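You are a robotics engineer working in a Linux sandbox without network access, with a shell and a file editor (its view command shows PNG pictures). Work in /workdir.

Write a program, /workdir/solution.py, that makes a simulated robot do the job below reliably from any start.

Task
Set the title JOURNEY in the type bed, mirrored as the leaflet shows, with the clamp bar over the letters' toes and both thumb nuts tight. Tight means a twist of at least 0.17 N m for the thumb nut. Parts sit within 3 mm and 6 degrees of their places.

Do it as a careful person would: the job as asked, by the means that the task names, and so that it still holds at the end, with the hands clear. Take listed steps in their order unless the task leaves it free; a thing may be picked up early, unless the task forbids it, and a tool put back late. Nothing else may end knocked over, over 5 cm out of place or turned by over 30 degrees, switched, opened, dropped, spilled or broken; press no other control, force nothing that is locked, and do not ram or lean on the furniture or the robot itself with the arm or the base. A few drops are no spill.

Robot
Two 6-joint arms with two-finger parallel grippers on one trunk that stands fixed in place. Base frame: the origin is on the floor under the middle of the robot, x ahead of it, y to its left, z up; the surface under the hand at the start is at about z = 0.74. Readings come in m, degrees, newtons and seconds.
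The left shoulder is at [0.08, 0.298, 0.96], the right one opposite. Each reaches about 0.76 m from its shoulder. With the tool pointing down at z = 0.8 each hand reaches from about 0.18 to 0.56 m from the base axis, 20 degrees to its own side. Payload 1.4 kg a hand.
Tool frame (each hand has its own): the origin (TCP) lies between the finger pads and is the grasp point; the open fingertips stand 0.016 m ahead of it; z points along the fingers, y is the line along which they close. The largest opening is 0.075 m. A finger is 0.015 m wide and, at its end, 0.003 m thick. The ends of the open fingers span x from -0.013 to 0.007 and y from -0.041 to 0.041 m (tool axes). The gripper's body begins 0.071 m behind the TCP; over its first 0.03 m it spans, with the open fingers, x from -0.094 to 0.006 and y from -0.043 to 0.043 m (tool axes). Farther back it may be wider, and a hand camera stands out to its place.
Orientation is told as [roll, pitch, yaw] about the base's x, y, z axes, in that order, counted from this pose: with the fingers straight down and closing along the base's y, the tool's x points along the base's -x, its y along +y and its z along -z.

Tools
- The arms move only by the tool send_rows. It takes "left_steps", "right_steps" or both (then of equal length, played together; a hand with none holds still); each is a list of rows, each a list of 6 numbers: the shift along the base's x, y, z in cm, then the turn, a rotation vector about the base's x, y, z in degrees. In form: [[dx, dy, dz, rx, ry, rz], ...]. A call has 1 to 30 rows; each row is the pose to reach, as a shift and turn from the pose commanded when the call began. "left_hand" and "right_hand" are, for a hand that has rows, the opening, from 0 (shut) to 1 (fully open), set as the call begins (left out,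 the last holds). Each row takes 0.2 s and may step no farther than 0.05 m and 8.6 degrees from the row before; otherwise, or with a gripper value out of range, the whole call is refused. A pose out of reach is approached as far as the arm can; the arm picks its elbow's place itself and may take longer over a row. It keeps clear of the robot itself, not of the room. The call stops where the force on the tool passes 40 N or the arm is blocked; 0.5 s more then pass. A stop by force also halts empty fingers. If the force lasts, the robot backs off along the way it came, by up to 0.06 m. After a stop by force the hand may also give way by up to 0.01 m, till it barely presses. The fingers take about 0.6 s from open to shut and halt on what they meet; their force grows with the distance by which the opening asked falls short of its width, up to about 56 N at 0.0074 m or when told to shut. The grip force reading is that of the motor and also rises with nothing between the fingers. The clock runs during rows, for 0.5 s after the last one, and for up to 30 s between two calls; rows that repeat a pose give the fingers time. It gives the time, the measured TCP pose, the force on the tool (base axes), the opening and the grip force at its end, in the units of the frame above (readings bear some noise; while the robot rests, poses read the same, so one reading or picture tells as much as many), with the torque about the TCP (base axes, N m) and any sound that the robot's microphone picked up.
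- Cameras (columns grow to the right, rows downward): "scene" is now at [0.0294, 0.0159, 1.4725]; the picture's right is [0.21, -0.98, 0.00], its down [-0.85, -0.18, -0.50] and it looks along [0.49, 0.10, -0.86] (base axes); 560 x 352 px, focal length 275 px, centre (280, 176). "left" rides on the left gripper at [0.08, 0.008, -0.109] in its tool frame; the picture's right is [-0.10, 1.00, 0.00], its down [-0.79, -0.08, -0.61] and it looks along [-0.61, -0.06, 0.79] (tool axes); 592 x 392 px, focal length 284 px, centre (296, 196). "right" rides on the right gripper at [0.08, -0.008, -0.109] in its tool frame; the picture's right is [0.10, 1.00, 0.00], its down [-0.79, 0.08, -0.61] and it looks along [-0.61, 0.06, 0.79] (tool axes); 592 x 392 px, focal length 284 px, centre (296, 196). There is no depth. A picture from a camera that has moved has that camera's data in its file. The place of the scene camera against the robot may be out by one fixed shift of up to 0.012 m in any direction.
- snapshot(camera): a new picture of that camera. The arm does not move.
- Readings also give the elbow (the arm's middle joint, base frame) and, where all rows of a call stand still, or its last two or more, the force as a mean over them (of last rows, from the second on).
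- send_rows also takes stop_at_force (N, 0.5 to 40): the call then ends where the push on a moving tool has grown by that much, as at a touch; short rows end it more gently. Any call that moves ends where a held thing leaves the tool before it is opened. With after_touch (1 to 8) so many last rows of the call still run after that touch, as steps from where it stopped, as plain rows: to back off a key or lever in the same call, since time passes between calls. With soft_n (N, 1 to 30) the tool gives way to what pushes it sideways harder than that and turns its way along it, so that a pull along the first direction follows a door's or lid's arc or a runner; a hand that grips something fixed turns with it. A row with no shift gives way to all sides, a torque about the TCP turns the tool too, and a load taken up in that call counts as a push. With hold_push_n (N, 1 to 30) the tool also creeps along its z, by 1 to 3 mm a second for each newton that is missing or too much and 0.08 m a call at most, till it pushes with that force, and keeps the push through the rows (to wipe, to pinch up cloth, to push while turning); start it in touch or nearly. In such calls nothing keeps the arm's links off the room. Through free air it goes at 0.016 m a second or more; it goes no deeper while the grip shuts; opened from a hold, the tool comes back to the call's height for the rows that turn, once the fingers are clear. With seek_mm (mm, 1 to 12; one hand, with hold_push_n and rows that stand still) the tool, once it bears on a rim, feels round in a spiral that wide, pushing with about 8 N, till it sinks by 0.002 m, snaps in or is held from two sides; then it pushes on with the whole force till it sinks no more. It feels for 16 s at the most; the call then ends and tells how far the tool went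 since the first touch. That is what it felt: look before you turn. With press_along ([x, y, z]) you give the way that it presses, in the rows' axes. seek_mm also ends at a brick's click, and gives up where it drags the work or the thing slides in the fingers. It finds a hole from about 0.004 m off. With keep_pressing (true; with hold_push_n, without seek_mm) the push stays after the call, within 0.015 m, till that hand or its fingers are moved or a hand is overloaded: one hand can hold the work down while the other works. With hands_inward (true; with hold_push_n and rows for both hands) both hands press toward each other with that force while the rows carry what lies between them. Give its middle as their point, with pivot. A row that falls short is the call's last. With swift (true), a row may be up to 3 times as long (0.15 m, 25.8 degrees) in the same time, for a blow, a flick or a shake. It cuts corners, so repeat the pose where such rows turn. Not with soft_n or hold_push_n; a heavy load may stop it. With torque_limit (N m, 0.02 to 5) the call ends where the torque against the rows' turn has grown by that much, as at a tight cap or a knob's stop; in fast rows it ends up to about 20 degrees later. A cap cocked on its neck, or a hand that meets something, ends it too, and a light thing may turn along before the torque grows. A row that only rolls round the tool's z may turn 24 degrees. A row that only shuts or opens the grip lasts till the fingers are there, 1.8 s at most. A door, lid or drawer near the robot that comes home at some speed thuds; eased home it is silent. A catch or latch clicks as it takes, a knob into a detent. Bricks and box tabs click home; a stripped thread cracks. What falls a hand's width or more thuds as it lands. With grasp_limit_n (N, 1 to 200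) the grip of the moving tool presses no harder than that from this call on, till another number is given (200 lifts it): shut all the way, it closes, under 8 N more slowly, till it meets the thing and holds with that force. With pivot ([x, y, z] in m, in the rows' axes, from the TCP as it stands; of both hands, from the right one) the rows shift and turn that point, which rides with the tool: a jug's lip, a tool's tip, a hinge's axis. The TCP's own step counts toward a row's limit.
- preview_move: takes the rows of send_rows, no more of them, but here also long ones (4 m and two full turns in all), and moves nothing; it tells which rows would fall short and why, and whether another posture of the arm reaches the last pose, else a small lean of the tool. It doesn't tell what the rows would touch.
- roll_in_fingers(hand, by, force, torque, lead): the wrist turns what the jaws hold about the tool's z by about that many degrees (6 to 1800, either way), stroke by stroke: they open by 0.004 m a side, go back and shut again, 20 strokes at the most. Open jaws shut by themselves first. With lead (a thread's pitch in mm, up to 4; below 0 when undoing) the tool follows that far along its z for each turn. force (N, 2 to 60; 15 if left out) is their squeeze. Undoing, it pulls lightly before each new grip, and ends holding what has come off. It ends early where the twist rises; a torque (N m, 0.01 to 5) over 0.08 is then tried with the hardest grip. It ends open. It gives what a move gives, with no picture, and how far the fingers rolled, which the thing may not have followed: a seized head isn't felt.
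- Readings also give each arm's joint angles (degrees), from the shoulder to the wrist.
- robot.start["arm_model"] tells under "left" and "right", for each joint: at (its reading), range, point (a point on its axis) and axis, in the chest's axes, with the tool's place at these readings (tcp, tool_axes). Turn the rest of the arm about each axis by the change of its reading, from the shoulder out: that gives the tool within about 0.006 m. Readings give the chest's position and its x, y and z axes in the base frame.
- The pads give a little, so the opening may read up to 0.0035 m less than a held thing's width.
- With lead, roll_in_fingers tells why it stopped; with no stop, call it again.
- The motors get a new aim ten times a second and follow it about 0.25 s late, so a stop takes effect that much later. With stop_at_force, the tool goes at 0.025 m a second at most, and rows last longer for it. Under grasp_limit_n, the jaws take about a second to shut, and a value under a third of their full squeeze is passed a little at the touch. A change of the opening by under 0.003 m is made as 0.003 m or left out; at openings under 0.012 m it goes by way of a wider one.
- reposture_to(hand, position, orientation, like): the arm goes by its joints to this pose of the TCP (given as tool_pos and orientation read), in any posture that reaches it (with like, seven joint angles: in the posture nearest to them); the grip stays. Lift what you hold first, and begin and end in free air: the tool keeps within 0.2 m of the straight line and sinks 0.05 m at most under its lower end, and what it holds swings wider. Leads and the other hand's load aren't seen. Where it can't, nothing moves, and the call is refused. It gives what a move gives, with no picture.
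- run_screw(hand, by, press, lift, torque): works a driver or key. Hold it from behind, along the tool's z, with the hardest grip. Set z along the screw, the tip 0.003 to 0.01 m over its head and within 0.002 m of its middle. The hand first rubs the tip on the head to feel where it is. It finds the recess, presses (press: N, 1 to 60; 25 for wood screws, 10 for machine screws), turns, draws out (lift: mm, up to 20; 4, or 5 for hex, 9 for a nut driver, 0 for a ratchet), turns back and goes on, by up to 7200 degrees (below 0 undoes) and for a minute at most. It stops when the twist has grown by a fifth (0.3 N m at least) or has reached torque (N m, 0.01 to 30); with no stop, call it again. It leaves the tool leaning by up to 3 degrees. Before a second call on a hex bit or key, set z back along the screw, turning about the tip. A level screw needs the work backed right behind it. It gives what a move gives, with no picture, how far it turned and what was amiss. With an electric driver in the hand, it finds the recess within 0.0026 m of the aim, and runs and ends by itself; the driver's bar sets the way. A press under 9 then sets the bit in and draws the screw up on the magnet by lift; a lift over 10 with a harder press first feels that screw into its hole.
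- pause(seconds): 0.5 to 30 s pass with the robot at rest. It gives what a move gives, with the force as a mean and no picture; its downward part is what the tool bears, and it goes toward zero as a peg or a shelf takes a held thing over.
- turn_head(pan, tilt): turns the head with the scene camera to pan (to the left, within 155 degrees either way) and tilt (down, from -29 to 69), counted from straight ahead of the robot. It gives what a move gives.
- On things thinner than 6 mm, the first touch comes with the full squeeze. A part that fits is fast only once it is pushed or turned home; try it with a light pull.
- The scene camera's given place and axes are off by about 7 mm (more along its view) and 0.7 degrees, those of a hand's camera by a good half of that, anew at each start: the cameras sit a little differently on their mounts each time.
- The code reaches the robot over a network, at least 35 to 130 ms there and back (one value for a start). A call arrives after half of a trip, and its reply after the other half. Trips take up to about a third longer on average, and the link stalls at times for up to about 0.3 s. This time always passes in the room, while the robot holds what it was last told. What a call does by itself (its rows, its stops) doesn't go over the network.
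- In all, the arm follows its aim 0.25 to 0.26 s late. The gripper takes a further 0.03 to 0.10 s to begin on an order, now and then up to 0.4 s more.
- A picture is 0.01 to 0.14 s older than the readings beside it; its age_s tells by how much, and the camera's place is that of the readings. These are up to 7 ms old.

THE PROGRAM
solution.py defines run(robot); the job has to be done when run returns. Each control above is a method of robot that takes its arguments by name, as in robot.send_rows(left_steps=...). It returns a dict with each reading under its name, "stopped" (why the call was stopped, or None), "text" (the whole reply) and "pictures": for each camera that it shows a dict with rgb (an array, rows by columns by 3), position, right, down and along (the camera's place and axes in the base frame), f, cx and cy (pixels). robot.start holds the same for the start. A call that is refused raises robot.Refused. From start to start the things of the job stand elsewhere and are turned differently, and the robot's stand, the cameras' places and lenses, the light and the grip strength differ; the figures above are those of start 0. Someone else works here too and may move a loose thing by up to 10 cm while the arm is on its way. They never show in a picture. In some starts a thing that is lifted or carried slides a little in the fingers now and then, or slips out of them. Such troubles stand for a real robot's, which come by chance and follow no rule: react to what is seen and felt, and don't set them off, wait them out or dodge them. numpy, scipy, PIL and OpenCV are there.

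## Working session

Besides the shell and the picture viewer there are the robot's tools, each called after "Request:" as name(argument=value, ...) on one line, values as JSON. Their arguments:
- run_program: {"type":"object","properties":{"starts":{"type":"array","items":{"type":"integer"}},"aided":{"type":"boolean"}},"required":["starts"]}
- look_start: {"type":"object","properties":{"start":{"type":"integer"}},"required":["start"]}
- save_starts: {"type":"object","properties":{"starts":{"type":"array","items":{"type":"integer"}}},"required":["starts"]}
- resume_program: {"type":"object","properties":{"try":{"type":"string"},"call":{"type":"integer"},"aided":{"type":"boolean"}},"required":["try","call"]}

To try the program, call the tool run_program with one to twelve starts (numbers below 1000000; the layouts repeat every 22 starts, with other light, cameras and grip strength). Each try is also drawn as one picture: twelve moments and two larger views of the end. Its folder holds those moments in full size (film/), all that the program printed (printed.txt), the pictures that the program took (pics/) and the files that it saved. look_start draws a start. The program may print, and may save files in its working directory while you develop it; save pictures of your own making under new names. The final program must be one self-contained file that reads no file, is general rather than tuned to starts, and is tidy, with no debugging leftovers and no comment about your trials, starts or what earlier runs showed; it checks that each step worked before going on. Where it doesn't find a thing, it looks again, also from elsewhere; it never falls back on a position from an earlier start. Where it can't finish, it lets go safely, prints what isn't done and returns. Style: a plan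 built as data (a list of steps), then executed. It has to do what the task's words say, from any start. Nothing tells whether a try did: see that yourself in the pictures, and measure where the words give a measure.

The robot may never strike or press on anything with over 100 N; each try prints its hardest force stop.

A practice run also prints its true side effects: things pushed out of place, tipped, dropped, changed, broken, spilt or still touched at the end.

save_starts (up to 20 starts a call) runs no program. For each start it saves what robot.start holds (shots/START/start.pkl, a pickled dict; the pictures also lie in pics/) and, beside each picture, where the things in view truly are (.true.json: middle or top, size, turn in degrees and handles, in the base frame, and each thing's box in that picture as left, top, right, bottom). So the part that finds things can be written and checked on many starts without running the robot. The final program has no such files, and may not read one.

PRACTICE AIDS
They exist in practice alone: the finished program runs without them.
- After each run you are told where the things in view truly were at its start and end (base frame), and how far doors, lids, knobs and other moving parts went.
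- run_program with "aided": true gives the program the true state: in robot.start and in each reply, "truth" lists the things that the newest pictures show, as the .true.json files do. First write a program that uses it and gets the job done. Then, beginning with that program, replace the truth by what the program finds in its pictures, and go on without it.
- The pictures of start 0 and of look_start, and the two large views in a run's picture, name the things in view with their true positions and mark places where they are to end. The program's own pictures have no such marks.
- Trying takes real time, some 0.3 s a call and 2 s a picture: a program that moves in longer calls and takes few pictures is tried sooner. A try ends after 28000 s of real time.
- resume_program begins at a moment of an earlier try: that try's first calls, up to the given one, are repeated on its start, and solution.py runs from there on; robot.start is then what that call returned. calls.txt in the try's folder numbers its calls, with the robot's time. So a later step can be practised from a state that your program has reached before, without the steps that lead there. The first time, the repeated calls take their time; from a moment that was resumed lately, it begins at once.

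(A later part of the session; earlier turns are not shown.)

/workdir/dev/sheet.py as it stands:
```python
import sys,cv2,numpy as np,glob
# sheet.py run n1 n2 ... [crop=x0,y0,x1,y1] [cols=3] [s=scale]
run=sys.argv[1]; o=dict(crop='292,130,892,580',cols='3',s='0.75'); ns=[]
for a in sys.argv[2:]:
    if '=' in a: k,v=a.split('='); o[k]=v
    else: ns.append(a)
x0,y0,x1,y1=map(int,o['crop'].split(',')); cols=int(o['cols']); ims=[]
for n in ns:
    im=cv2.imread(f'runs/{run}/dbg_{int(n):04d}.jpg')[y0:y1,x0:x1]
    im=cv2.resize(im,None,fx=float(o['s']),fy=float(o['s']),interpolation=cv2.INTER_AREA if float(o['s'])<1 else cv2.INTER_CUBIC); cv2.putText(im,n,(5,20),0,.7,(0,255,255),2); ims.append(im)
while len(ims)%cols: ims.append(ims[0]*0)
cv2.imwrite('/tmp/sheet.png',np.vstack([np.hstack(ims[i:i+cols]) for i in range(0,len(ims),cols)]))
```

```bash
cd /workdir && for s in 44 46; do sed -n '/STEP 10/,/STEP 11/p' runs/018_start$s/trace.txt | cut -c1-200 | grep -v "snapshot"; done; sed -n '/STEP 10/,/PRINT/p' runs/018_start47/trace.txt | cut -c1-200| grep -v "snapshot" | tail -32
```

```text
   # STEP 10 lay the clamp bar
262 send_rows 15r[-4.41, 43.16, 10.46, -0.34, 2.78, 94.42] [0.2965, 0.4851, 0.9279] [1.2, -0.1, -0.1] 0.0363 
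263 send_rows 5r[-7.52, 4.49, 1.94, -0.4, 0.36, 20.24] [0.2208, 0.5307, 0.9485] [-0.9, -0.2, -0.8] 0.0363 
   # plan bar [420.0, -124.6, 754.1] w 15.6 tilt 15 grip [0.0, 0.0, 29.0] [0.0, 0.0, -1.0] drop None
264 send_rows 15r[21.37, 23.27, -9.03, -1.17, -13.97, 99.58] right_hand=0.355 [0.4335, -0.2974, 0.8616] [1.3, -0.2, 0.5] 0.0264 
265 send_rows 8r[0.03, 17.16, -4.18, 1.78, -7.03, 42.61] right_hand=0.355 [0.435, -0.1267, 0.8213] [0.4, -0.1, 0.8] 0.0264 
   # look bar:0.95@[424, -125, 760]/1 nut:0.76@[509, -171, 755]/0
   # plan bar [424.1, -124.8, 760.4] w 15.6 tilt 1 grip [-0.0, -2.0, 29.0] [0.0, 0.0, -1.0] drop None
267 send_rows 6r[0.5, 1.41, 0.58, -13.84, 2.17, -0.14] right_hand=0.355 [0.4393, -0.1122, 0.8254] [-1.1, -0.8, -0.2] 0.0264 
   # look bar:0.95@[424, -126, 760]/1 nut:0.78@[509, -171, 755]/0
269 send_rows 6r[0.0, 0.01, -2.46, -0.0, 0.15, 0.06] [0.4397, -0.1115, 0.8016] [-0.1, -0.4, 0.6] 0.0264 
   # reach miss [-0.0, -0.3, -0.1, 0.4, 0.6, 0.7] lag [-0.2, 0.2, 0.1, -0.7, 0.0, -2.4]
270 send_rows 5r[-0.03, -0.01, -2.29, -0.0, 0.25, 0.07] [0.4394, -0.1117, 0.7785] [-0.9, 0.3, -0.7] 0.0264 
   # reach miss [-0.1, 0.2, -0.0, 0.0, -0.1, -0.1] lag [-0.1, 0.0, 0.2, -0.7, 0.1, -2.2]
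271 send_rows 3r[0.0, 0.0, 0.0, 0.0, 0.0, 0.0] grasp_limit_n=25 right_hand=0.0 [0.4397, -0.1118, 0.7777] [-0.4, -0.7, 0.6] 0.0154 
272 send_rows 4r[0.0, 0.0, 3.6, 0.0, 0.0, 0.0] [0.4372, -0.1134, 0.8062] [0.0, -0.7, -2.0] 0.0154 
   # load bar 0.7 change [-0.0, -0.4, 0.2, 0.5, 0.0, -1.2] gap 15.4 z 789.3 [0.437, -0.125, 0.791]
274 send_rows 13r[-11.98, 15.59, 1.18, 4.29, 3.88, -67.63] [0.3197, 0.044, 0.8232] [0.0, -0.2, -1.7] 0.0154 
   # reach miss [0.3, 0.1, 0.0, 0.7, -0.3, -0.9] lag [-0.3, -0.1, -0.0, -0.8, 0.3, 0.9]
   # load bar 0.84 change [0.1, 0.8, 0.2, 0.2, 0.3, -0.4] gap 15.4 z 808.2 [0.327, 0.027, 0.807]
   # bed True 0.85 [323.7, 33.1, 740.9] -65.75 0.09 ([0.338, 0.033, 0.758], -65.0) ('load in bed', [-0.6, 0.1, -0.3, 1.8, -12.7, 52.8])
276 send_rows 3r[-0.25, 0.11, -1.07, 0.16, -0.6, 0.28] [0.3172, 0.045, 0.8128] [0.8, -0.1, -0.8] 0.0154 
   # reach miss [-0.2, 0.2, -0.2, 0.0, -0.1, 0.4] lag [-0.1, -0.3, 0.2, -0.8, 0.4, 0.6]
   # load bar 0.84 change [0.1, 0.1, 0.0, -0.0, 0.1, -0.0] gap 15.4 z 797.8 [0.324, 0.028, 0.797]
   # bed True 0.8 [323.9, 32.9, 741.0] -65.75 0.08 ([0.338, 0.033, 0.758], -65.0) ('load in bed', [-0.5, -0.2, -0.2, -0.2, -14.4, 42.4])
278 send_rows 2r[0.01, -0.02, -0.16, 0.24, -0.26, 0.15] [0.3169, 0.045, 0.8103] [0.2, 0.5, -1.9] 0.0154 
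   # reach miss [-0.5, -0.0, -0.1, -0.3, 0.3, -0.2] lag [0.3, -0.2, 0.2, -0.5, 0.2, 1.5]
279 send_rows 4r[-0.0, 0.0, -0.8, 0.0, 0.0, 0.0] [0.3164, 0.0448, 0.8024] [-1.1, -1.8, -0.9] 0.0154 
   # held [-0.1, -0.3, 0.2, -0.2, -15.1, 31.9] lag [0.2, -0.1, -0.1, 0.0, 0.4, 1.4]
280 send_rows 26r[0.0, 0.0, 0.0, 0.0, 0.0, 0.0] [0.3173, 0.0451, 0.8027] [-0.1, -0.7, -0.8] 0.0154 
   # held [0.2, -0.2, 0.1, -0.1, -14.1, 32.1] lag [-0.0, 0.1, 0.0, -0.9, 0.1, 1.1]
281 send_rows 26r[0.0, 0.0, 0.0, 0.0, 0.0, 0.0] [0.3171, 0.0441, 0.8018] [-1.4, -1.8, -0.9] 0.0154 
   # held [0.1, -0.2, 0.1, 0.7, -14.7, 31.2] lag [0.0, -0.0, 0.0, -0.7, 1.1, 2.0]
282 send_rows 26r[0.0, 0.0, 0.0, 0.0, 0.0, 0.0] [0.317, 0.0444, 0.8014] [-1.0, -1.5, -1.1] 0.0154 
   # held [0.1, -0.2, 0.1, 0.4, -14.7, 30.8] lag [0.0, -0.0, 0.0, -0.6, 0.8, 2.4]
283 send_rows 9r[-0.0, 0.0, -2.13, 0.0, 0.0, 0.0] [0.3184, 0.0455, 0.7884] [2.1, 0.5, 0.9] 0.0154 
   # held [0.2, -0.1, 0.1, -0.0, -13.1, 17.8] lag [-0.1, 0.0, 0.0, -2.0, -0.2, -5.8]
284 send_rows 2r[0.0, 0.0, 0.0, 0.0, 0.0, 0.0] [0.318, 0.0457, 0.7881] [0.0, -0.8, 0.4] 0.0154 
   # held [0.2, -0.1, 0.1, -0.3, -13.3, 17.5] lag [-0.1, 0.0, 0.0, -1.6, -0.4, -5.5]
285 send_rows 2r[0.0, 0.0, 0.0, 0.0, 0.0, 0.0] [0.318, 0.0457, 0.7881] [0.6, -0.5, 2.2] 0.0154 
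   # held [0.2, -0.1, 0.1, -0.3, -13.3, 17.5] lag [-0.1, 0.0, 0.0, -1.6, -0.4, -5.5]
286 send_rows 1r[0.16, 0.04, 0.35, 0.13, -0.04, -0.01] [0.3184, 0.0453, 0.7884] [0.7, 0.2, 0.7] 0.0154 
287 send_rows 3r[0.0, 0.0, 0.0, 0.0, 0.0, 0.0] right_hand=0.352 [0.3184, 0.0454, 0.7882] [0.3, -0.1, 0.3] 0.0262 
288 send_rows 5r[-0.04, -0.1, 4.72, 0.0, 0.0, 0.0] [0.3176, 0.044, 0.8297] [0.6, 0.5, -1.1] 0.0262 
   # bed True 0.76 [324.6, 32.7, 740.8] -65.83 0.16 ([0.338, 0.033, 0.758], -65.0) 
   # part bar [0.3, 0.4, 0.3, -0.4, -13.6, 17.7] 0.86
   # STEP 11 take the hands away
   # STEP 10 lay the clamp bar
270 send_rows 15r[9.04, 43.08, 8.39, -0.86, 1.76, 89.38] [0.3981, 0.3746, 0.9108] [0.6, 0.0, -0.6] 0.0364 
271 send_rows 11r[-17.72, 15.62, 3.7, -1.03, 0.43, 57.48] [0.2201, 0.5314, 0.9495] [0.7, 0.3, 0.1] 0.0364 
   # plan bar [535.9, -373.6, 762.2] w 15.6 tilt 11 grip [0.0, 3.7, 28.5] [-0.0, -0.2, -1.0] drop None
272 send_rows 16r[32.14, 17.51, -12.97, -11.5, -1.56, -25.08] right_hand=0.355 [0.5424, -0.3547, 0.821] [0.0, -0.4, 0.4] 0.0269 
   # look bar:1.02@[534, -373, 762]/4
274 send_rows 6r[-0.34, -0.47, -2.38, -0.18, 0.66, -0.54] [0.5383, -0.3589, 0.7982] [-4.9, 0.8, 0.2] 0.0269 
   # reach miss [-0.0, 0.1, -0.3, -0.7, 0.5, 1.0] lag [-0.3, 0.2, 0.2, -0.3, -0.7, -1.7]
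275 send_rows 5r[-0.02, -0.48, -2.26, 0.01, -0.1, 0.31] [0.5399, -0.3631, 0.7765] [0.2, -0.3, 0.4] 0.0269 
276 send_rows 2r[-0.12, -0.04, -0.06, 0.31, 0.16, -0.09] [0.5378, -0.3637, 0.775] [-2.2, 0.2, 0.3] 0.0269 
   # reach miss [-0.1, 0.2, -0.0, -0.3, -0.0, -0.6] lag [0.2, 0.1, 0.1, -1.2, -1.1, -1.7]
277 send_rows 3r[0.0, 0.0, 0.0, 0.0, 0.0, 0.0] grasp_limit_n=25 right_hand=0.0 [0.5383, -0.3637, 0.7744] [0.7, 0.3, 0.4] 0.0154 
278 send_rows 4r[0.0, 0.0, 3.6, 0.0, 0.0, 0.0] [0.5337, -0.3636, 0.8015] [-3.8, 0.1, -1.6] 0.0154 
   # load bar 0.78 change [-0.3, 0.1, 0.0, -0.8, -0.1, -1.3] gap 15.4 z 789.0 [0.538, -0.368, 0.789]
280 send_rows 15r[-20.23, 32.68, 1.42, 3.25, -3.04, 75.43] [0.332, -0.0404, 0.819] [-0.4, 0.7, -1.5] 0.0154 
281 send_rows 2r[0.22, 0.25, 0.45, 0.48, -0.61, 0.3] [0.3336, -0.0374, 0.8225] [-1.8, -1.9, -1.4] 0.0154 
   # reach miss [-0.2, 0.2, 0.3, -0.6, 0.5, -1.0] lag [0.7, -0.8, 0.0, 2.9, 1.9, 5.6]
   # load bar 0.86 change [0.1, 0.5, 0.1, -0.1, 0.2, 0.0] gap 15.4 z 809.5 [0.34, -0.043, 0.81]
   # bed True 0.78 [322.3, -38.5, 739.7] 85.11 0.17 ([0.325, -0.038, 0.758], 85.0) ('load in bed', [0.6, 0.3, -0.2, -3.3, -15.0, 55.4])
283 send_rows 2r[-0.06, 0.23, -0.1, 0.2, -0.43, 0.17] [0.3344, -0.0355, 0.8227] [0.5, 0.0, -0.8] 0.0154 
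284 send_rows 2r[-0.12, 0.1, -0.11, -0.0, 0.06, 0.2] [0.3336, -0.0348, 0.8223] [0.1, 0.1, -0.3] 0.0154 
   # reach miss [0.0, -0.1, 0.1, 0.8, -0.7, 1.2] lag [0.6, -0.5, 0.0, 1.2, 2.6, 3.7]
   # load bar 0.85 change [0.1, -0.0, 0.0, 0.0, 0.1, -0.0] gap 15.4 z 809.3 [0.34, -0.04, 0.809]
   # bed True 0.77 [322.6, -38.5, 739.9] 85.1 0.16 ([0.325, -0.038, 0.758], 85.0) ('load in bed', [-0.1, 0.0, 0.1, -0.6, -14.8, 55.0])
286 send_rows 4r[-0.05, 0.06, -1.31, 0.02, 0.07, -0.08] [0.3342, -0.0335, 0.8108] [-0.9, 0.2, -0.6] 0.0154 
   # reach miss [0.2, -0.3, 0.1, 1.1, 0.6, 1.5] lag [0.4, -0.2, -0.1, 0.0, 1.9, 2.2]
   # load bar 0.85 change [-0.0, -0.1, -0.0, -0.0, -0.0, 0.0] gap 15.4 z 797.8 [0.34, -0.039, 0.798]
   # bed True 0.79 [322.6, -38.4, 739.8] 85.05 0.06 ([0.325, -0.038, 0.758], 85.0) ('load in bed', [-0.2, -0.2, 0.2, 0.8, -15.6, 43.5])
288 send_rows 2r[-0.09, -0.04, -0.25, -0.12, 0.18, -0.12] [0.3323, -0.0346, 0.808] [0.9, 0.8, -2.0] 0.0154 
289 send_rows 2r[0.05, 0.04, -0.05, 0.01, 0.11, -0.17] [0.3325, -0.0342, 0.8077] [-1.6, -0.9, -0.7] 0.0154 
   # reach miss [0.1, 0.0, -0.2, -0.5, -0.1, 0.5] lag [0.4, -0.2, 0.1, 1.3, 2.6, 2.2]
290 send_rows 3r[-0.0, -0.0, -0.8, 0.0, 0.0, 0.0] [0.3332, -0.0334, 0.8006] [0.4, -0.9, -0.9] 0.0154 
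   # held [0.0, -0.1, -0.2, 0.7, -14.4, 33.4] lag [0.4, -0.2, 0.1, 0.6, 1.8, 1.3]
291 send_rows 26r[0.0, 0.0, 0.0, 0.0, 0.0, 0.0] [0.3323, -0.0344, 0.7966] [0.8, 0.9, -1.8] 0.0154 
   # held [0.4, 0.4, -0.3, -0.6, -13.5, 29.4] lag [0.9, -0.6, 0.2, 1.5, 2.8, 5.3]
292 send_rows 9r[-0.0, -0.0, -2.27, 0.0, 0.0, 0.0] [0.3336, -0.0336, 0.7849] [0.0, -1.1, 3.5] 0.0154 
   # held [-0.2, 0.0, -0.4, 0.5, -15.0, 17.7] lag [0.5, -0.0, 0.2, 0.2, 2.0, -5.7]
293 send_rows 2r[-0.0, -0.0, -0.01, 0.0, 0.0, 0.0] [0.3336, -0.0336, 0.7849] [-0.8, 0.4, 2.7] 0.0154 
   # held [-0.2, 0.0, -0.4, 0.5, -15.0, 17.7] lag [0.5, -0.0, 0.2, 0.2, 2.0, -5.7]
294 send_rows 2r[-0.0, -0.0, -0.0, 0.0, 0.0, 0.0] [0.3336, -0.0336, 0.7849] [-1.0, 0.2, 2.5] 0.0154 
   # held [-0.2, 0.0, -0.4, 0.5, -15.0, 17.7] lag [0.5, -0.0, 0.2, 0.2, 2.0, -5.7]
295 send_rows 1r[-0.02, -0.2, 0.37, -0.49, 0.03, -0.18] [0.3339, -0.0339, 0.7851] [-0.5, 0.4, 0.8] 0.0154 
296 send_rows 3r[0.0, 0.0, 0.0, 0.0, 0.0, 0.0] right_hand=0.352 [0.3337, -0.0338, 0.785] [-0.6, -0.3, 0.3] 0.0263 
297 send_rows 5r[-0.83, 0.06, 4.65, 0.02, 0.01, -0.1] [0.3256, -0.0346, 0.8256] [-0.3, 0.6, -0.9] 0.0263 
   # bed True 0.83 [323.0, -38.5, 739.6] 85.02 0.28 ([0.325, -0.038, 0.758], 85.0) 
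   # part bar [0.2, -0.0, 0.0, 1.1, -14.3, 18.0] 0.91
   # STEP 11 take the hands away
   # load bar 0.72 change [0.1, 2.1, -0.2, -1.7, -0.1, -1.7] gap 15.1 z 785.8 [0.539, -0.253, 0.785]
332 send_rows 11r[-18.2, 18.9, 1.74, 0.84, -0.91, 59.04] [0.357, -0.0632, 0.8184] [0.2, -0.7, -0.8] 0.0151 
333 send_rows 2r[0.12, 0.06, 0.24, 0.29, -0.51, 0.06] [0.3573, -0.0628, 0.8196] [0.2, 0.0, -1.3] 0.0151 
334 send_rows 2r[0.09, 0.03, 0.15, 0.22, -0.31, 0.03] [0.3581, -0.0625, 0.8218] [0.2, -0.2, -1.7] 0.0151 
   # reach miss [0.2, -0.2, -0.1, -0.6, -0.1, -0.0] lag [0.3, -0.6, 0.2, 2.7, 0.9, 3.9]
   # load bar 0.81 change [0.2, -2.3, 0.1, 0.3, 0.1, 0.2] gap 15.1 z 809.3 [0.36, -0.065, 0.809]
   # bed True 0.74 [361.3, -87.0, 740.4] -179.81 0.29 ([0.359, -0.078, 0.758], -178.0) ('load in bed', [-2.3, 0.4, 0.0, -1.2, -13.5, 54.3])
336 send_rows 2r[-0.09, 0.13, -0.02, -1.62, 0.19, -0.02] [0.3592, -0.0616, 0.8247] [-0.7, -0.3, -1.2] 0.0151 
337 send_rows 2r[-0.16, 0.07, -0.23, -0.64, 0.27, -0.08] [0.3573, -0.0612, 0.8214] [-0.1, -0.7, -0.7] 0.0151 
   # reach miss [0.3, 0.2, 0.2, 0.4, -0.5, -0.1] lag [0.1, -0.6, -0.1, 1.0, 1.6, 1.8]
   # load bar 0.83 change [0.0, 0.1, 0.0, -0.0, 0.0, -0.0] gap 15.1 z 808.9 [0.36, -0.064, 0.808]
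   # bed True 0.76 [360.6, -86.6, 740.4] -179.59 0.32 ([0.359, -0.078, 0.758], -178.0) ('load in bed', [-0.2, -0.1, -0.0, -1.0, -13.6, 54.0])
339 send_rows 4r[-0.11, 0.09, -1.21, -0.22, -0.12, 0.0] [0.356, -0.0597, 0.8106] [0.2, -0.3, -2.0] 0.0151 
   # reach miss [-0.1, -0.3, 0.1, -0.1, 0.6, 1.3] lag [0.1, -0.3, -0.2, 1.1, 1.0, 0.5]
   # load bar 0.85 change [0.0, 0.0, 0.0, -0.0, 0.0, -0.0] gap 15.1 z 798.2 [0.358, -0.063, 0.798]
   # bed True 0.76 [360.7, -86.5, 740.4] -179.53 0.28 ([0.359, -0.078, 0.758], -178.0) ('load in bed', [0.1, 0.3, 0.1, 0.1, -14.7, 43.3])
341 send_rows 2r[0.02, -0.03, -0.23, 0.04, 0.19, -0.04] [0.3561, -0.0598, 0.8089] [-0.1, 0.0, -0.3] 0.0151 
342 send_rows 2r[0.01, -0.02, -0.11, -0.03, 0.25, -0.03] [0.3558, -0.0607, 0.8069] [-0.2, -0.4, -1.8] 0.0151 
343 send_rows 2r[0.03, 0.04, 0.03, 0.11, 0.05, 0.07] [0.3554, -0.0607, 0.8064] [-1.1, -0.3, -2.2] 0.0151 
344 send_rows 2r[0.06, 0.04, 0.06, 0.11, -0.02, 0.06] [0.3568, -0.0602, 0.8072] [0.4, 1.4, -1.4] 0.0151 
   # reach miss [0.1, 0.2, -0.2, 0.5, -0.1, -0.1] lag [0.2, -0.3, 0.0, 1.6, 1.7, 1.4]
345 send_rows 4r[-0.0, 0.0, -0.8, 0.0, 0.0, 0.0] [0.3575, -0.0588, 0.8036] [0.0, 0.1, 0.2] 0.0151 
   # held [-0.2, -0.0, -0.1, -1.3, -15.6, 36.3] lag [0.1, -0.1, -0.0, 0.9, 0.4, -3.0]
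346 send_rows 26r[0.0, 0.0, 0.0, 0.0, 0.0, 0.0] [0.3566, -0.059, 0.8017] [-0.9, -0.8, 0.6] 0.0154 
   # held [-0.2, -0.1, -0.6, -0.4, -15.5, 34.4] lag [0.1, -0.2, 0.5, 1.8, 0.6, -1.1]
347 send_rows 26r[0.0, 0.0, 0.0, 0.0, 0.0, 0.0] [0.3563, -0.0608, 0.7985] [-1.3, -0.7, -1.5] 0.0151 
   # held [0.2, -0.0, -0.1, 0.0, -13.5, 31.3] lag [0.5, -0.1, -0.0, 2.1, 2.4, 2.1]
348 send_rows 26r[0.0, 0.0, 0.0, 0.0, 0.0, 0.0] [0.3561, -0.0605, 0.7993] [-1.5, 0.0, -1.5] 0.0151 
   # held [0.3, 0.1, -0.2, 0.1, -13.7, 32.0] lag [0.6, -0.0, 0.1, 2.3, 2.1, 1.3]
349 send_rows 26r[0.0, 0.0, 0.0, 0.0, 0.0, 0.0] [0.3562, -0.0607, 0.7992] [-0.6, -0.8, -0.8] 0.0151 
   # held [0.3, -0.0, -0.2, 0.1, -13.5, 32.0] lag [0.6, -0.1, 0.1, 2.2, 2.3, 1.4]
   # PRINT Trying to lay the clamp bar: the bar's holes don't find the studs.
```

```bash
cd /workdir && grep -h "# part\|# held\|PRINT" runs/018_start4[4-7]/trace.txt | cut -c1-120 | grep -B1 "part [A-Z]" | grep -v "^--" | paste - - | cut -c1-170
```

```text
   # held [-0.4, 0.7, -0.1, 64.7, 15.8, 11.6] lag [-0.3, -0.7, -0.1, 3.9, -1.5, -4.9]	   # part J [-0.5, 0.3, -0.6, 0.9, 0.6, 0.8] 0.86
   # held [-0.5, 1.3, -0.1, 43.5, 15.5, 14.9] lag [-0.8, -0.8, -0.1, 3.2, -1.7, -9.4]	   # part O [-0.1, 0.6, -0.3, 0.0, 0.5, 1.9] 0.86
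   # held [-0.6, 0.8, -0.1, 22.0, 15.6, 15.2] lag [-0.4, -0.9, 0.1, 4.0, -1.8, -6.1]	   # part U [0.1, 0.6, -0.3, -1.2, 0.7, 2.4] 0.85
   # held [-0.8, 0.3, -0.4, 3.2, 15.6, 12.7] lag [0.2, -0.5, 0.0, 2.2, 1.1, -6.7]	   # part R [-0.4, -0.1, -0.7, -0.9, 0.6, 1.2] 0.88
   # held [-1.0, -0.4, -0.3, -60.7, 15.5, 13.0] lag [0.9, -0.8, 0.2, 2.2, 3.2, -4.1]	   # part Y [-0.5, 0.3, -0.1, -1.6, 0.5, 1.0] 0.89
   # held [-0.9, -0.7, 0.1, -38.3, 14.8, 12.1] lag [1.2, -0.4, 0.1, 0.5, 4.5, -5.0]	   # part E [0.3, -1.0, -0.6, -1.7, 0.8, 2.8] 0.91
   # held [-0.4, -0.2, 0.0, -18.7, 15.7, 12.3] lag [0.6, -0.3, 0.1, 2.1, 2.6, -5.6]	   # part N [-0.6, 2.3, 0.0, -1.4, 0.4, 0.4] 0.88
   # held [-0.3, 0.1, -0.0, 64.8, 16.1, 13.9] lag [-0.4, 0.5, -0.0, -2.6, -1.9, -7.9]	   # part J [-0.4, -0.1, 1.3, 0.6, 0.3, 0.9] 0.75
   # held [-0.7, -0.4, -0.0, 47.6, 15.7, 16.5] lag [-0.7, -0.2, 0.2, 0.3, -2.6, -10.2]	   # part O [0.2, 1.4, 0.3, 1.3, 0.3, 3.3] 0.84
   # held [-0.3, 0.4, 0.1, 25.9, 15.7, 16.2] lag [-0.5, 0.3, -0.1, -0.3, -3.2, -5.3]	   # part U [0.3, 0.7, -0.7, 0.1, -0.0, 2.4] 0.8
   # held [-0.5, -0.3, 0.1, 5.3, 15.9, 13.9] lag [-0.6, 0.2, -0.1, -0.4, -1.9, -9.3]	   # part R [0.2, -1.5, 0.3, 1.3, 0.0, 2.4] 0.89
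   # held [-0.8, -0.9, 0.0, -60.0, 15.5, 13.2] lag [-1.0, -0.6, -0.3, 2.4, -4.2, -6.4]	   # part Y [0.1, -0.4, 0.1, -0.3, 0.0, 1.3] 0.92
   # held [-0.6, -0.8, 0.1, -38.2, 15.9, 13.7] lag [2.3, 0.5, 0.2, -4.9, 13.7, -12.5]	   # part E [2.8, 0.0, -2.2, -3.3, 0.9, 0.3] 0.54
   # held [-1.0, 1.1, -0.4, 63.6, 14.4, 12.4] lag [1.2, 1.0, 0.1, -4.1, 4.5, -6.9]	   # part J [0.2, 0.8, -0.7, 0.8, 0.4, 0.6] 0.87
   # held [-0.8, 1.1, -0.3, 45.4, 14.9, 14.6] lag [0.9, 0.8, -0.0, -2.5, 2.3, -4.2]	   # part O [0.4, 1.1, -0.2, 0.9, 0.2, 1.8] 0.92
   # held [-1.0, 0.5, -0.1, 24.4, 15.6, 13.5] lag [0.8, 1.0, 0.1, -3.1, 2.2, -7.0]	   # part U [0.3, 1.6, 0.5, -0.3, 0.2, 1.0] 0.9
   # held [-0.5, 0.4, -0.1, 4.1, 15.5, 12.7] lag [0.9, 0.7, -0.0, -2.9, 2.3, -6.5]	   # part R [-0.2, -1.2, -0.3, 1.8, 0.1, 1.0] 0.94
   # held [-0.5, -0.7, -0.0, -60.3, 15.4, 12.8] lag [-0.6, 0.7, -0.1, -2.4, -1.9, -5.9]	   # part Y [-0.3, 0.5, 0.5, -0.3, 0.4, 0.5] 0.93
   # held [-0.9, -0.9, 0.5, -37.7, 14.8, 13.4] lag [-0.9, 1.2, -0.6, -4.1, -3.5, -4.6]	   # part E [0.3, 0.3, 0.2, 0.9, 0.6, 1.6] 0.92
   # held [-1.0, 0.5, -0.2, -17.3, 15.2, 12.6] lag [0.7, 0.9, -0.1, -2.5, 1.5, -6.4]	   # part N [0.1, -1.0, -0.1, 2.4, 0.5, 0.9] 0.89
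   # held [-0.6, -0.3, -0.1, 66.0, 16.0, 15.0] lag [-0.5, 0.1, -0.0, 0.0, -2.1, -8.3]	   # part J [0.0, -0.7, 1.0, 1.2, 0.5, 2.5] 0.77
   # held [-0.6, -0.3, -0.0, 47.0, 15.3, 16.7] lag [-0.5, 0.0, -0.2, -0.9, -2.4, -9.3]	   # part O [-0.2, 1.2, 0.4, 1.3, 0.2, 3.2] 0.86
   # held [-1.1, 0.0, -0.0, 26.2, 15.0, 16.3] lag [-0.9, 0.1, 0.1, -0.6, -3.3, -10.4]	   # part U [0.3, 0.8, 0.1, 0.9, 0.1, 3.0] 0.78
   # held [-0.5, 0.3, 0.0, 3.9, 14.7, 14.9] lag [-0.7, 0.4, -0.1, -1.7, -3.4, -6.9]	   # part R [-0.2, -1.6, 0.1, 0.9, -0.1, 2.3] 0.88
   # held [-0.7, -1.1, -0.3, -59.1, 15.5, 14.0] lag [-0.7, -1.2, 0.3, 5.0, -3.5, -7.7]	   # part Y [-0.3, -0.7, 0.1, 0.6, -0.1, 1.8] 0.9
   # held [-1.2, -0.1, -0.0, -38.2, 15.0, 14.5] lag [-1.0, -0.2, -0.2, 0.1, -4.7, -9.8]	   # part E [0.3, -0.1, 0.3, 0.3, 0.0, 2.5] 0.87
   # held [-0.4, -0.2, -0.0, -17.0, 16.1, 15.9] lag [-0.7, -0.5, -0.0, 1.6, -4.2, -7.3]	   # part N [-0.2, -1.1, 0.0, -1.1, -0.0, 1.3] 0.9
```

```bash
cd /workdir && sed -n '/STEP 7/,/PRINT/p' runs/018_start45/trace.txt | cut -c1-200| grep -v "snapshot" | tail -75 | grep -v "reach miss"; ls runs/018_start45/dbg_03*
```

```text
   # STEP 7 set the Y
   # plan Y [494.7, 61.6, 754.4] w 26.0 tilt 20 grip [7.2, -0.0, 30.0] [-0.3, 0.0, -0.9] drop None
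267 send_rows 15r[14.39, 16.26, -1.07, -17.05, 5.75, -98.84] left_hand=0.493 [0.4771, 0.0894, 0.8149] [0.1, -0.4, 0.2] 0.0362 
268 send_rows 3r[0.91, 0.72, -0.18, -3.54, -0.85, -6.32] left_hand=0.493 [0.4864, 0.0971, 0.8134] [-0.8, 0.4, 0.6] 0.0362 
   # look E:0.81@[563, 90, 759]/0 A:0.89@[444, 80, 760]/0 Y:0.78@[496, 61, 760]/0
270 send_rows 4r[-0.19, -0.78, -1.6, -0.0, -0.3, 0.03] [0.4867, 0.0886, 0.7992] [1.2, -0.6, 1.4] 0.0362 
271 send_rows 2r[-0.15, 0.05, -0.13, 0.16, 0.38, 0.08] [0.485, 0.09, 0.7974] [3.6, -1.0, -0.4] 0.0362 
272 send_rows 5r[-0.42, -0.68, -2.07, -0.06, -0.36, 0.16] [0.4808, 0.0829, 0.7795] [1.5, -0.1, 0.4] 0.0362 
273 send_rows 2r[0.0, 0.02, -0.2, 0.05, 0.22, -0.2] [0.48, 0.0836, 0.7757] [0.1, -0.4, -1.0] 0.0362 
274 send_rows 2r[0.06, -0.03, 0.07, -0.04, 0.04, 0.02] [0.481, 0.0829, 0.7756] [-1.3, 0.8, 0.2] 0.0362 
275 send_rows 3r[0.0, 0.0, 0.0, 0.0, 0.0, 0.0] grasp_limit_n=25 left_hand=0.0 [0.4802, 0.0831, 0.7746] [-0.1, -0.5, -0.1] 0.0252 
276 send_rows 4r[0.0, 0.0, 3.6, 0.0, 0.0, 0.0] [0.48, 0.0842, 0.807] [4.4, -2.0, -0.2] 0.0252 
   # load Y 0.83 change [-0.1, 0.9, 0.1, -3.1, -0.1, -0.1] gap 25.2 z 791.4 [0.475, 0.069, 0.791]
278 send_rows 15r[-7.57, -14.04, 1.48, 12.45, -7.51, 92.06] [0.4046, -0.058, 0.8271] [0.3, 0.5, -0.6] 0.0252 
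279 send_rows 4r[-0.95, -2.96, -2.02, -3.28, -4.07, 13.33] [0.3956, -0.0883, 0.8083] [2.0, -2.2, 0.4] 0.0252 
280 send_rows 2r[-0.02, 0.02, -0.25, 0.09, -0.12, 0.0] [0.3936, -0.0864, 0.8008] [-2.0, 2.5, -0.4] 0.0252 
281 send_rows 2r[0.12, -0.11, 0.27, -0.04, -0.08, 0.03] [0.396, -0.0889, 0.8065] [-0.5, 0.4, -1.0] 0.0252 
   # load Y 0.84 change [-0.0, 0.4, -0.0, 0.6, 0.1, -0.7] gap 25.2 z 795.4 [0.398, -0.101, 0.793]
   # bed True 0.76 [361.9, -82.2, 741.4] 164.73 0.11 ([0.346, -0.076, 0.758], 166.0) ('load in bed', [0.1, -0.2, 0.1, -57.3, 14.5, 42.5])
283 send_rows 4r[0.05, 0.17, -1.76, 0.05, -0.18, -0.08] [0.3961, -0.0878, 0.7909] [0.3, 0.3, -0.1] 0.0252 
284 send_rows 2r[0.03, 0.04, -0.14, 0.03, -0.13, -0.12] [0.3965, -0.088, 0.79] [-0.1, -0.5, 0.9] 0.0252 
285 send_rows 2r[-0.0, 0.06, -0.08, 0.05, -0.06, -0.05] [0.3962, -0.0855, 0.7859] [-1.4, 1.3, 1.1] 0.0252 
286 send_rows 2r[0.02, -0.12, 0.21, -0.25, 0.09, -0.09] [0.3972, -0.0867, 0.7884] [1.6, -1.7, 0.4] 0.0252 
287 send_rows 2r[-0.05, -0.03, 0.03, -0.23, 0.16, -0.09] [0.3964, -0.0881, 0.7882] [0.4, 0.5, 0.0] 0.0252 
288 send_rows 13r[0.42, -0.74, -1.63, 0.0, 0.0, 0.0] [0.3984, -0.0909, 0.7776] [0.3, 0.7, 3.1] 0.0252 
   # held [-0.8, -0.9, 0.0, -60.0, 15.5, 13.2] lag [-1.0, -0.6, -0.3, 2.4, -4.2, -6.4]
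289 send_rows 1r[-0.24, 0.42, 0.44, 0.98, 0.57, 0.31] [0.3984, -0.0901, 0.778] [1.1, -1.9, 0.5] 0.0252 
290 send_rows 3r[0.0, 0.0, 0.0, 0.0, 0.0, 0.0] left_hand=0.483 [0.3987, -0.0878, 0.7785] [0.6, -0.4, 2.3] 0.0362 
291 send_rows 5r[-1.45, 0.6, 4.53, 0.86, -0.09, -0.08] [0.3839, -0.0838, 0.8174] [-0.2, -0.8, 0.0] 0.0362 
   # bed True 0.78 [361.6, -82.5, 741.3] 164.69 0.11 ([0.346, -0.076, 0.758], 166.0) 
   # part Y [0.1, -0.4, 0.1, -0.3, 0.0, 1.3] 0.92
   # STEP 8 set the E
   # plan E [563.0, 90.4, 758.8] w 26.0 tilt 30 grip [10.5, -0.0, 28.4] [-0.5, 0.0, -0.9] drop None
293 send_rows 12r[14.31, 16.6, -1.05, 3.89, -12.25, 58.4] left_hand=0.493 [0.5244, 0.0825, 0.8085] [-0.3, 0.6, 0.2] 0.0362 
   # look E:0.88@[564, 91, 761]/1
295 send_rows 5r[1.12, 0.71, -1.59, -0.27, 0.05, 0.14] [0.5364, 0.0886, 0.7972] [-0.1, 0.8, 0.3] 0.0362 
296 send_rows 2r[-0.06, 0.07, -0.32, -0.06, 0.35, -0.23] [0.5369, 0.0888, 0.7943] [1.0, -1.2, -0.3] 0.0362 
297 send_rows 2r[-0.09, 0.06, -0.12, -0.1, 0.12, 0.09] [0.5364, 0.0895, 0.7904] [2.5, -1.1, -0.3] 0.0362 
298 send_rows 2r[-0.06, 0.01, 0.15, 0.18, 0.09, 0.05] [0.5357, 0.0898, 0.7925] [-0.9, 0.2, -0.5] 0.0362 
299 send_rows 5r[0.72, 0.72, -1.92, -0.09, -0.2, 0.05] [0.5419, 0.0961, 0.773] [-4.5, 2.7, 0.7] 0.0362 
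300 send_rows 2r[0.07, 0.06, 0.02, -0.02, -0.01, -0.04] [0.543, 0.0963, 0.7738] [-1.0, 0.7, -0.3] 0.0362 
301 send_rows 3r[0.0, 0.0, 0.0, 0.0, 0.0, 0.0] grasp_limit_n=25 left_hand=0.0 [0.5434, 0.0971, 0.7733] [0.4, -0.9, 0.2] 0.025 
302 send_rows 4r[0.0, 0.0, 3.6, 0.0, 0.0, 0.0] [0.5416, 0.0985, 0.8036] [0.3, -1.1, 0.3] 0.025 
   # load E 0.84 change [-0.0, 0.9, 0.2, -1.5, -0.1, 2.0] gap 25.0 z 790.1 [0.541, 0.102, 0.789]
304 send_rows 12r[-17.12, -17.82, -0.51, -2.25, 0.51, -59.32] [0.3654, -0.0639, 0.7976] [-1.6, 5.5, 0.6] 0.025 
305 send_rows 2r[0.73, -1.71, 0.59, -3.15, -0.98, -0.25] [0.3799, -0.0971, 0.8113] [-1.7, 2.3, 0.2] 0.025 
306 send_rows 5r[-0.72, 1.61, -0.78, 2.96, 0.94, 0.16] [0.3714, -0.0815, 0.7994] [-0.4, -0.1, -0.2] 0.025 
307 send_rows 2r[0.09, 0.04, 0.29, 0.01, -0.31, 0.11] [0.372, -0.081, 0.8012] [-0.2, -0.1, 0.1] 0.025 
   # load E 0.83 change [-0.3, -0.1, 0.2, 0.2, 0.1, -0.4] gap 25.0 z 791.5 [0.375, -0.095, 0.79]
   # bed True 0.71 [363.8, -82.1, 740.6] 165.0 0.11 ([0.346, -0.076, 0.758], 166.0) ('load in bed', [-0.3, -0.1, -0.6, -31.7, 13.8, 39.4])
309 send_rows 2r[0.23, 0.02, 0.1, -0.24, -0.01, 0.41] [0.3738, -0.0804, 0.8023] [1.0, 0.0, -0.8] 0.025 
   # load E 0.82 change [-0.2, -0.2, 0.0, -0.0, 0.0, 0.1] gap 25.0 z 792.7 [0.377, -0.094, 0.791]
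   # bed True 0.7 [363.8, -81.8, 740.7] 164.97 0.2 ([0.346, -0.076, 0.758], 166.0) ('load in bed', [-0.4, 0.4, -0.1, -33.5, 13.0, 40.5])
311 send_rows 4r[0.14, 0.02, -1.55, -0.31, 0.46, 0.15] [0.3766, -0.0806, 0.7925] [0.0, 0.5, -0.8] 0.025 
312 send_rows 2r[-0.14, 0.04, -0.57, 0.06, 0.47, -0.37] [0.3761, -0.0818, 0.7879] [0.6, -0.7, -0.4] 0.025 
313 send_rows 2r[-0.07, 0.11, -0.08, 0.11, 0.09, 0.08] [0.3748, -0.0798, 0.7851] [-0.3, 0.0, 0.7] 0.025 
314 send_rows 2r[0.03, -0.03, 0.12, 0.03, 0.04, 0.05] [0.3746, -0.0794, 0.7848] [0.8, -0.1, -0.2] 0.025 
315 send_rows 2r[0.04, -0.06, 0.14, 0.01, -0.03, 0.12] [0.3749, -0.0806, 0.7867] [-1.9, 3.2, 0.0] 0.025 
316 send_rows 14r[0.42, -0.73, -1.69, 0.0, 0.0, 0.0] [0.3778, -0.0845, 0.776] [0.4, -0.6, 4.1] 0.025 
   # held [-0.6, -0.8, 0.1, -38.2, 15.9, 13.7] lag [2.3, 0.5, 0.2, -4.9, 13.7, -12.5]
317 send_rows 2r[0.49, -1.37, 1.05, -2.26, -0.5, -0.24] [0.377, -0.0857, 0.7762] [-3.1, 3.7, 1.0] 0.025 
318 send_rows 3r[0.0, 0.0, 0.0, 0.0, 0.0, 0.0] left_hand=0.48 [0.3808, -0.0911, 0.7775] [-0.8, 2.7, 0.1] 0.0362 
319 send_rows 5r[-1.8, -0.04, 4.28, -0.8, -0.29, -0.2] [0.3677, -0.1006, 0.8201] [1.6, -2.8, -0.5] 0.036 
   # bed True 0.73 [362.0, -83.0, 741.1] 164.82 0.08 ([0.346, -0.076, 0.758], 166.0) 
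   # part E [2.8, 0.0, -2.2, -3.3, 0.9, 0.3] 0.54
   # PRINT Trying to set the E: the E doesn't sit in its place.
runs/018_start45/dbg_0303.jpg
runs/018_start45/dbg_0308.jpg
runs/018_start45/dbg_0310.jpg
runs/018_start45/dbg_0320.jpg
```

```bash
cd /workdir && python3 dev/sheet.py 018_start45 292 303 308 320 crop=0,0,1184,784 cols=2 s=0.56; ls runs/018_start45/film; sed -n 300,308p runs/018_start45/calls.txt; grep -n "^304\|^305" runs/018_start45/trace.txt
```

```text
00_0s.png
01_20s.png
02_55s.png
03_81s.png
04_105s.png
05_139s.png
06_188s.png
07_235s.png
08_292s.png
09_366s.png
10_481s.png
11_573s.png
300 528.4 s send_rows
301 530.2 s send_rows
302 531.5 s send_rows
303 531.6 s snapshot
304 534.7 s send_rows
305 535.7 s send_rows
306 537.2 s send_rows
307 538.3 s send_rows
308 538.4 s snapshot
431:304 send_rows 12r[-17.12, -17.82, -0.51, -2.25, 0.51, -59.32] [0.3654, -0.0639, 0.7976] [-1.6, 5.5, 0.6] 0.025 
432:305 send_rows 2r[0.73, -1.71, 0.59, -3.15, -0.98, -0.25] [0.3799, -0.0971, 0.8113] [-1.7, 2.3, 0.2] 0.025 
```

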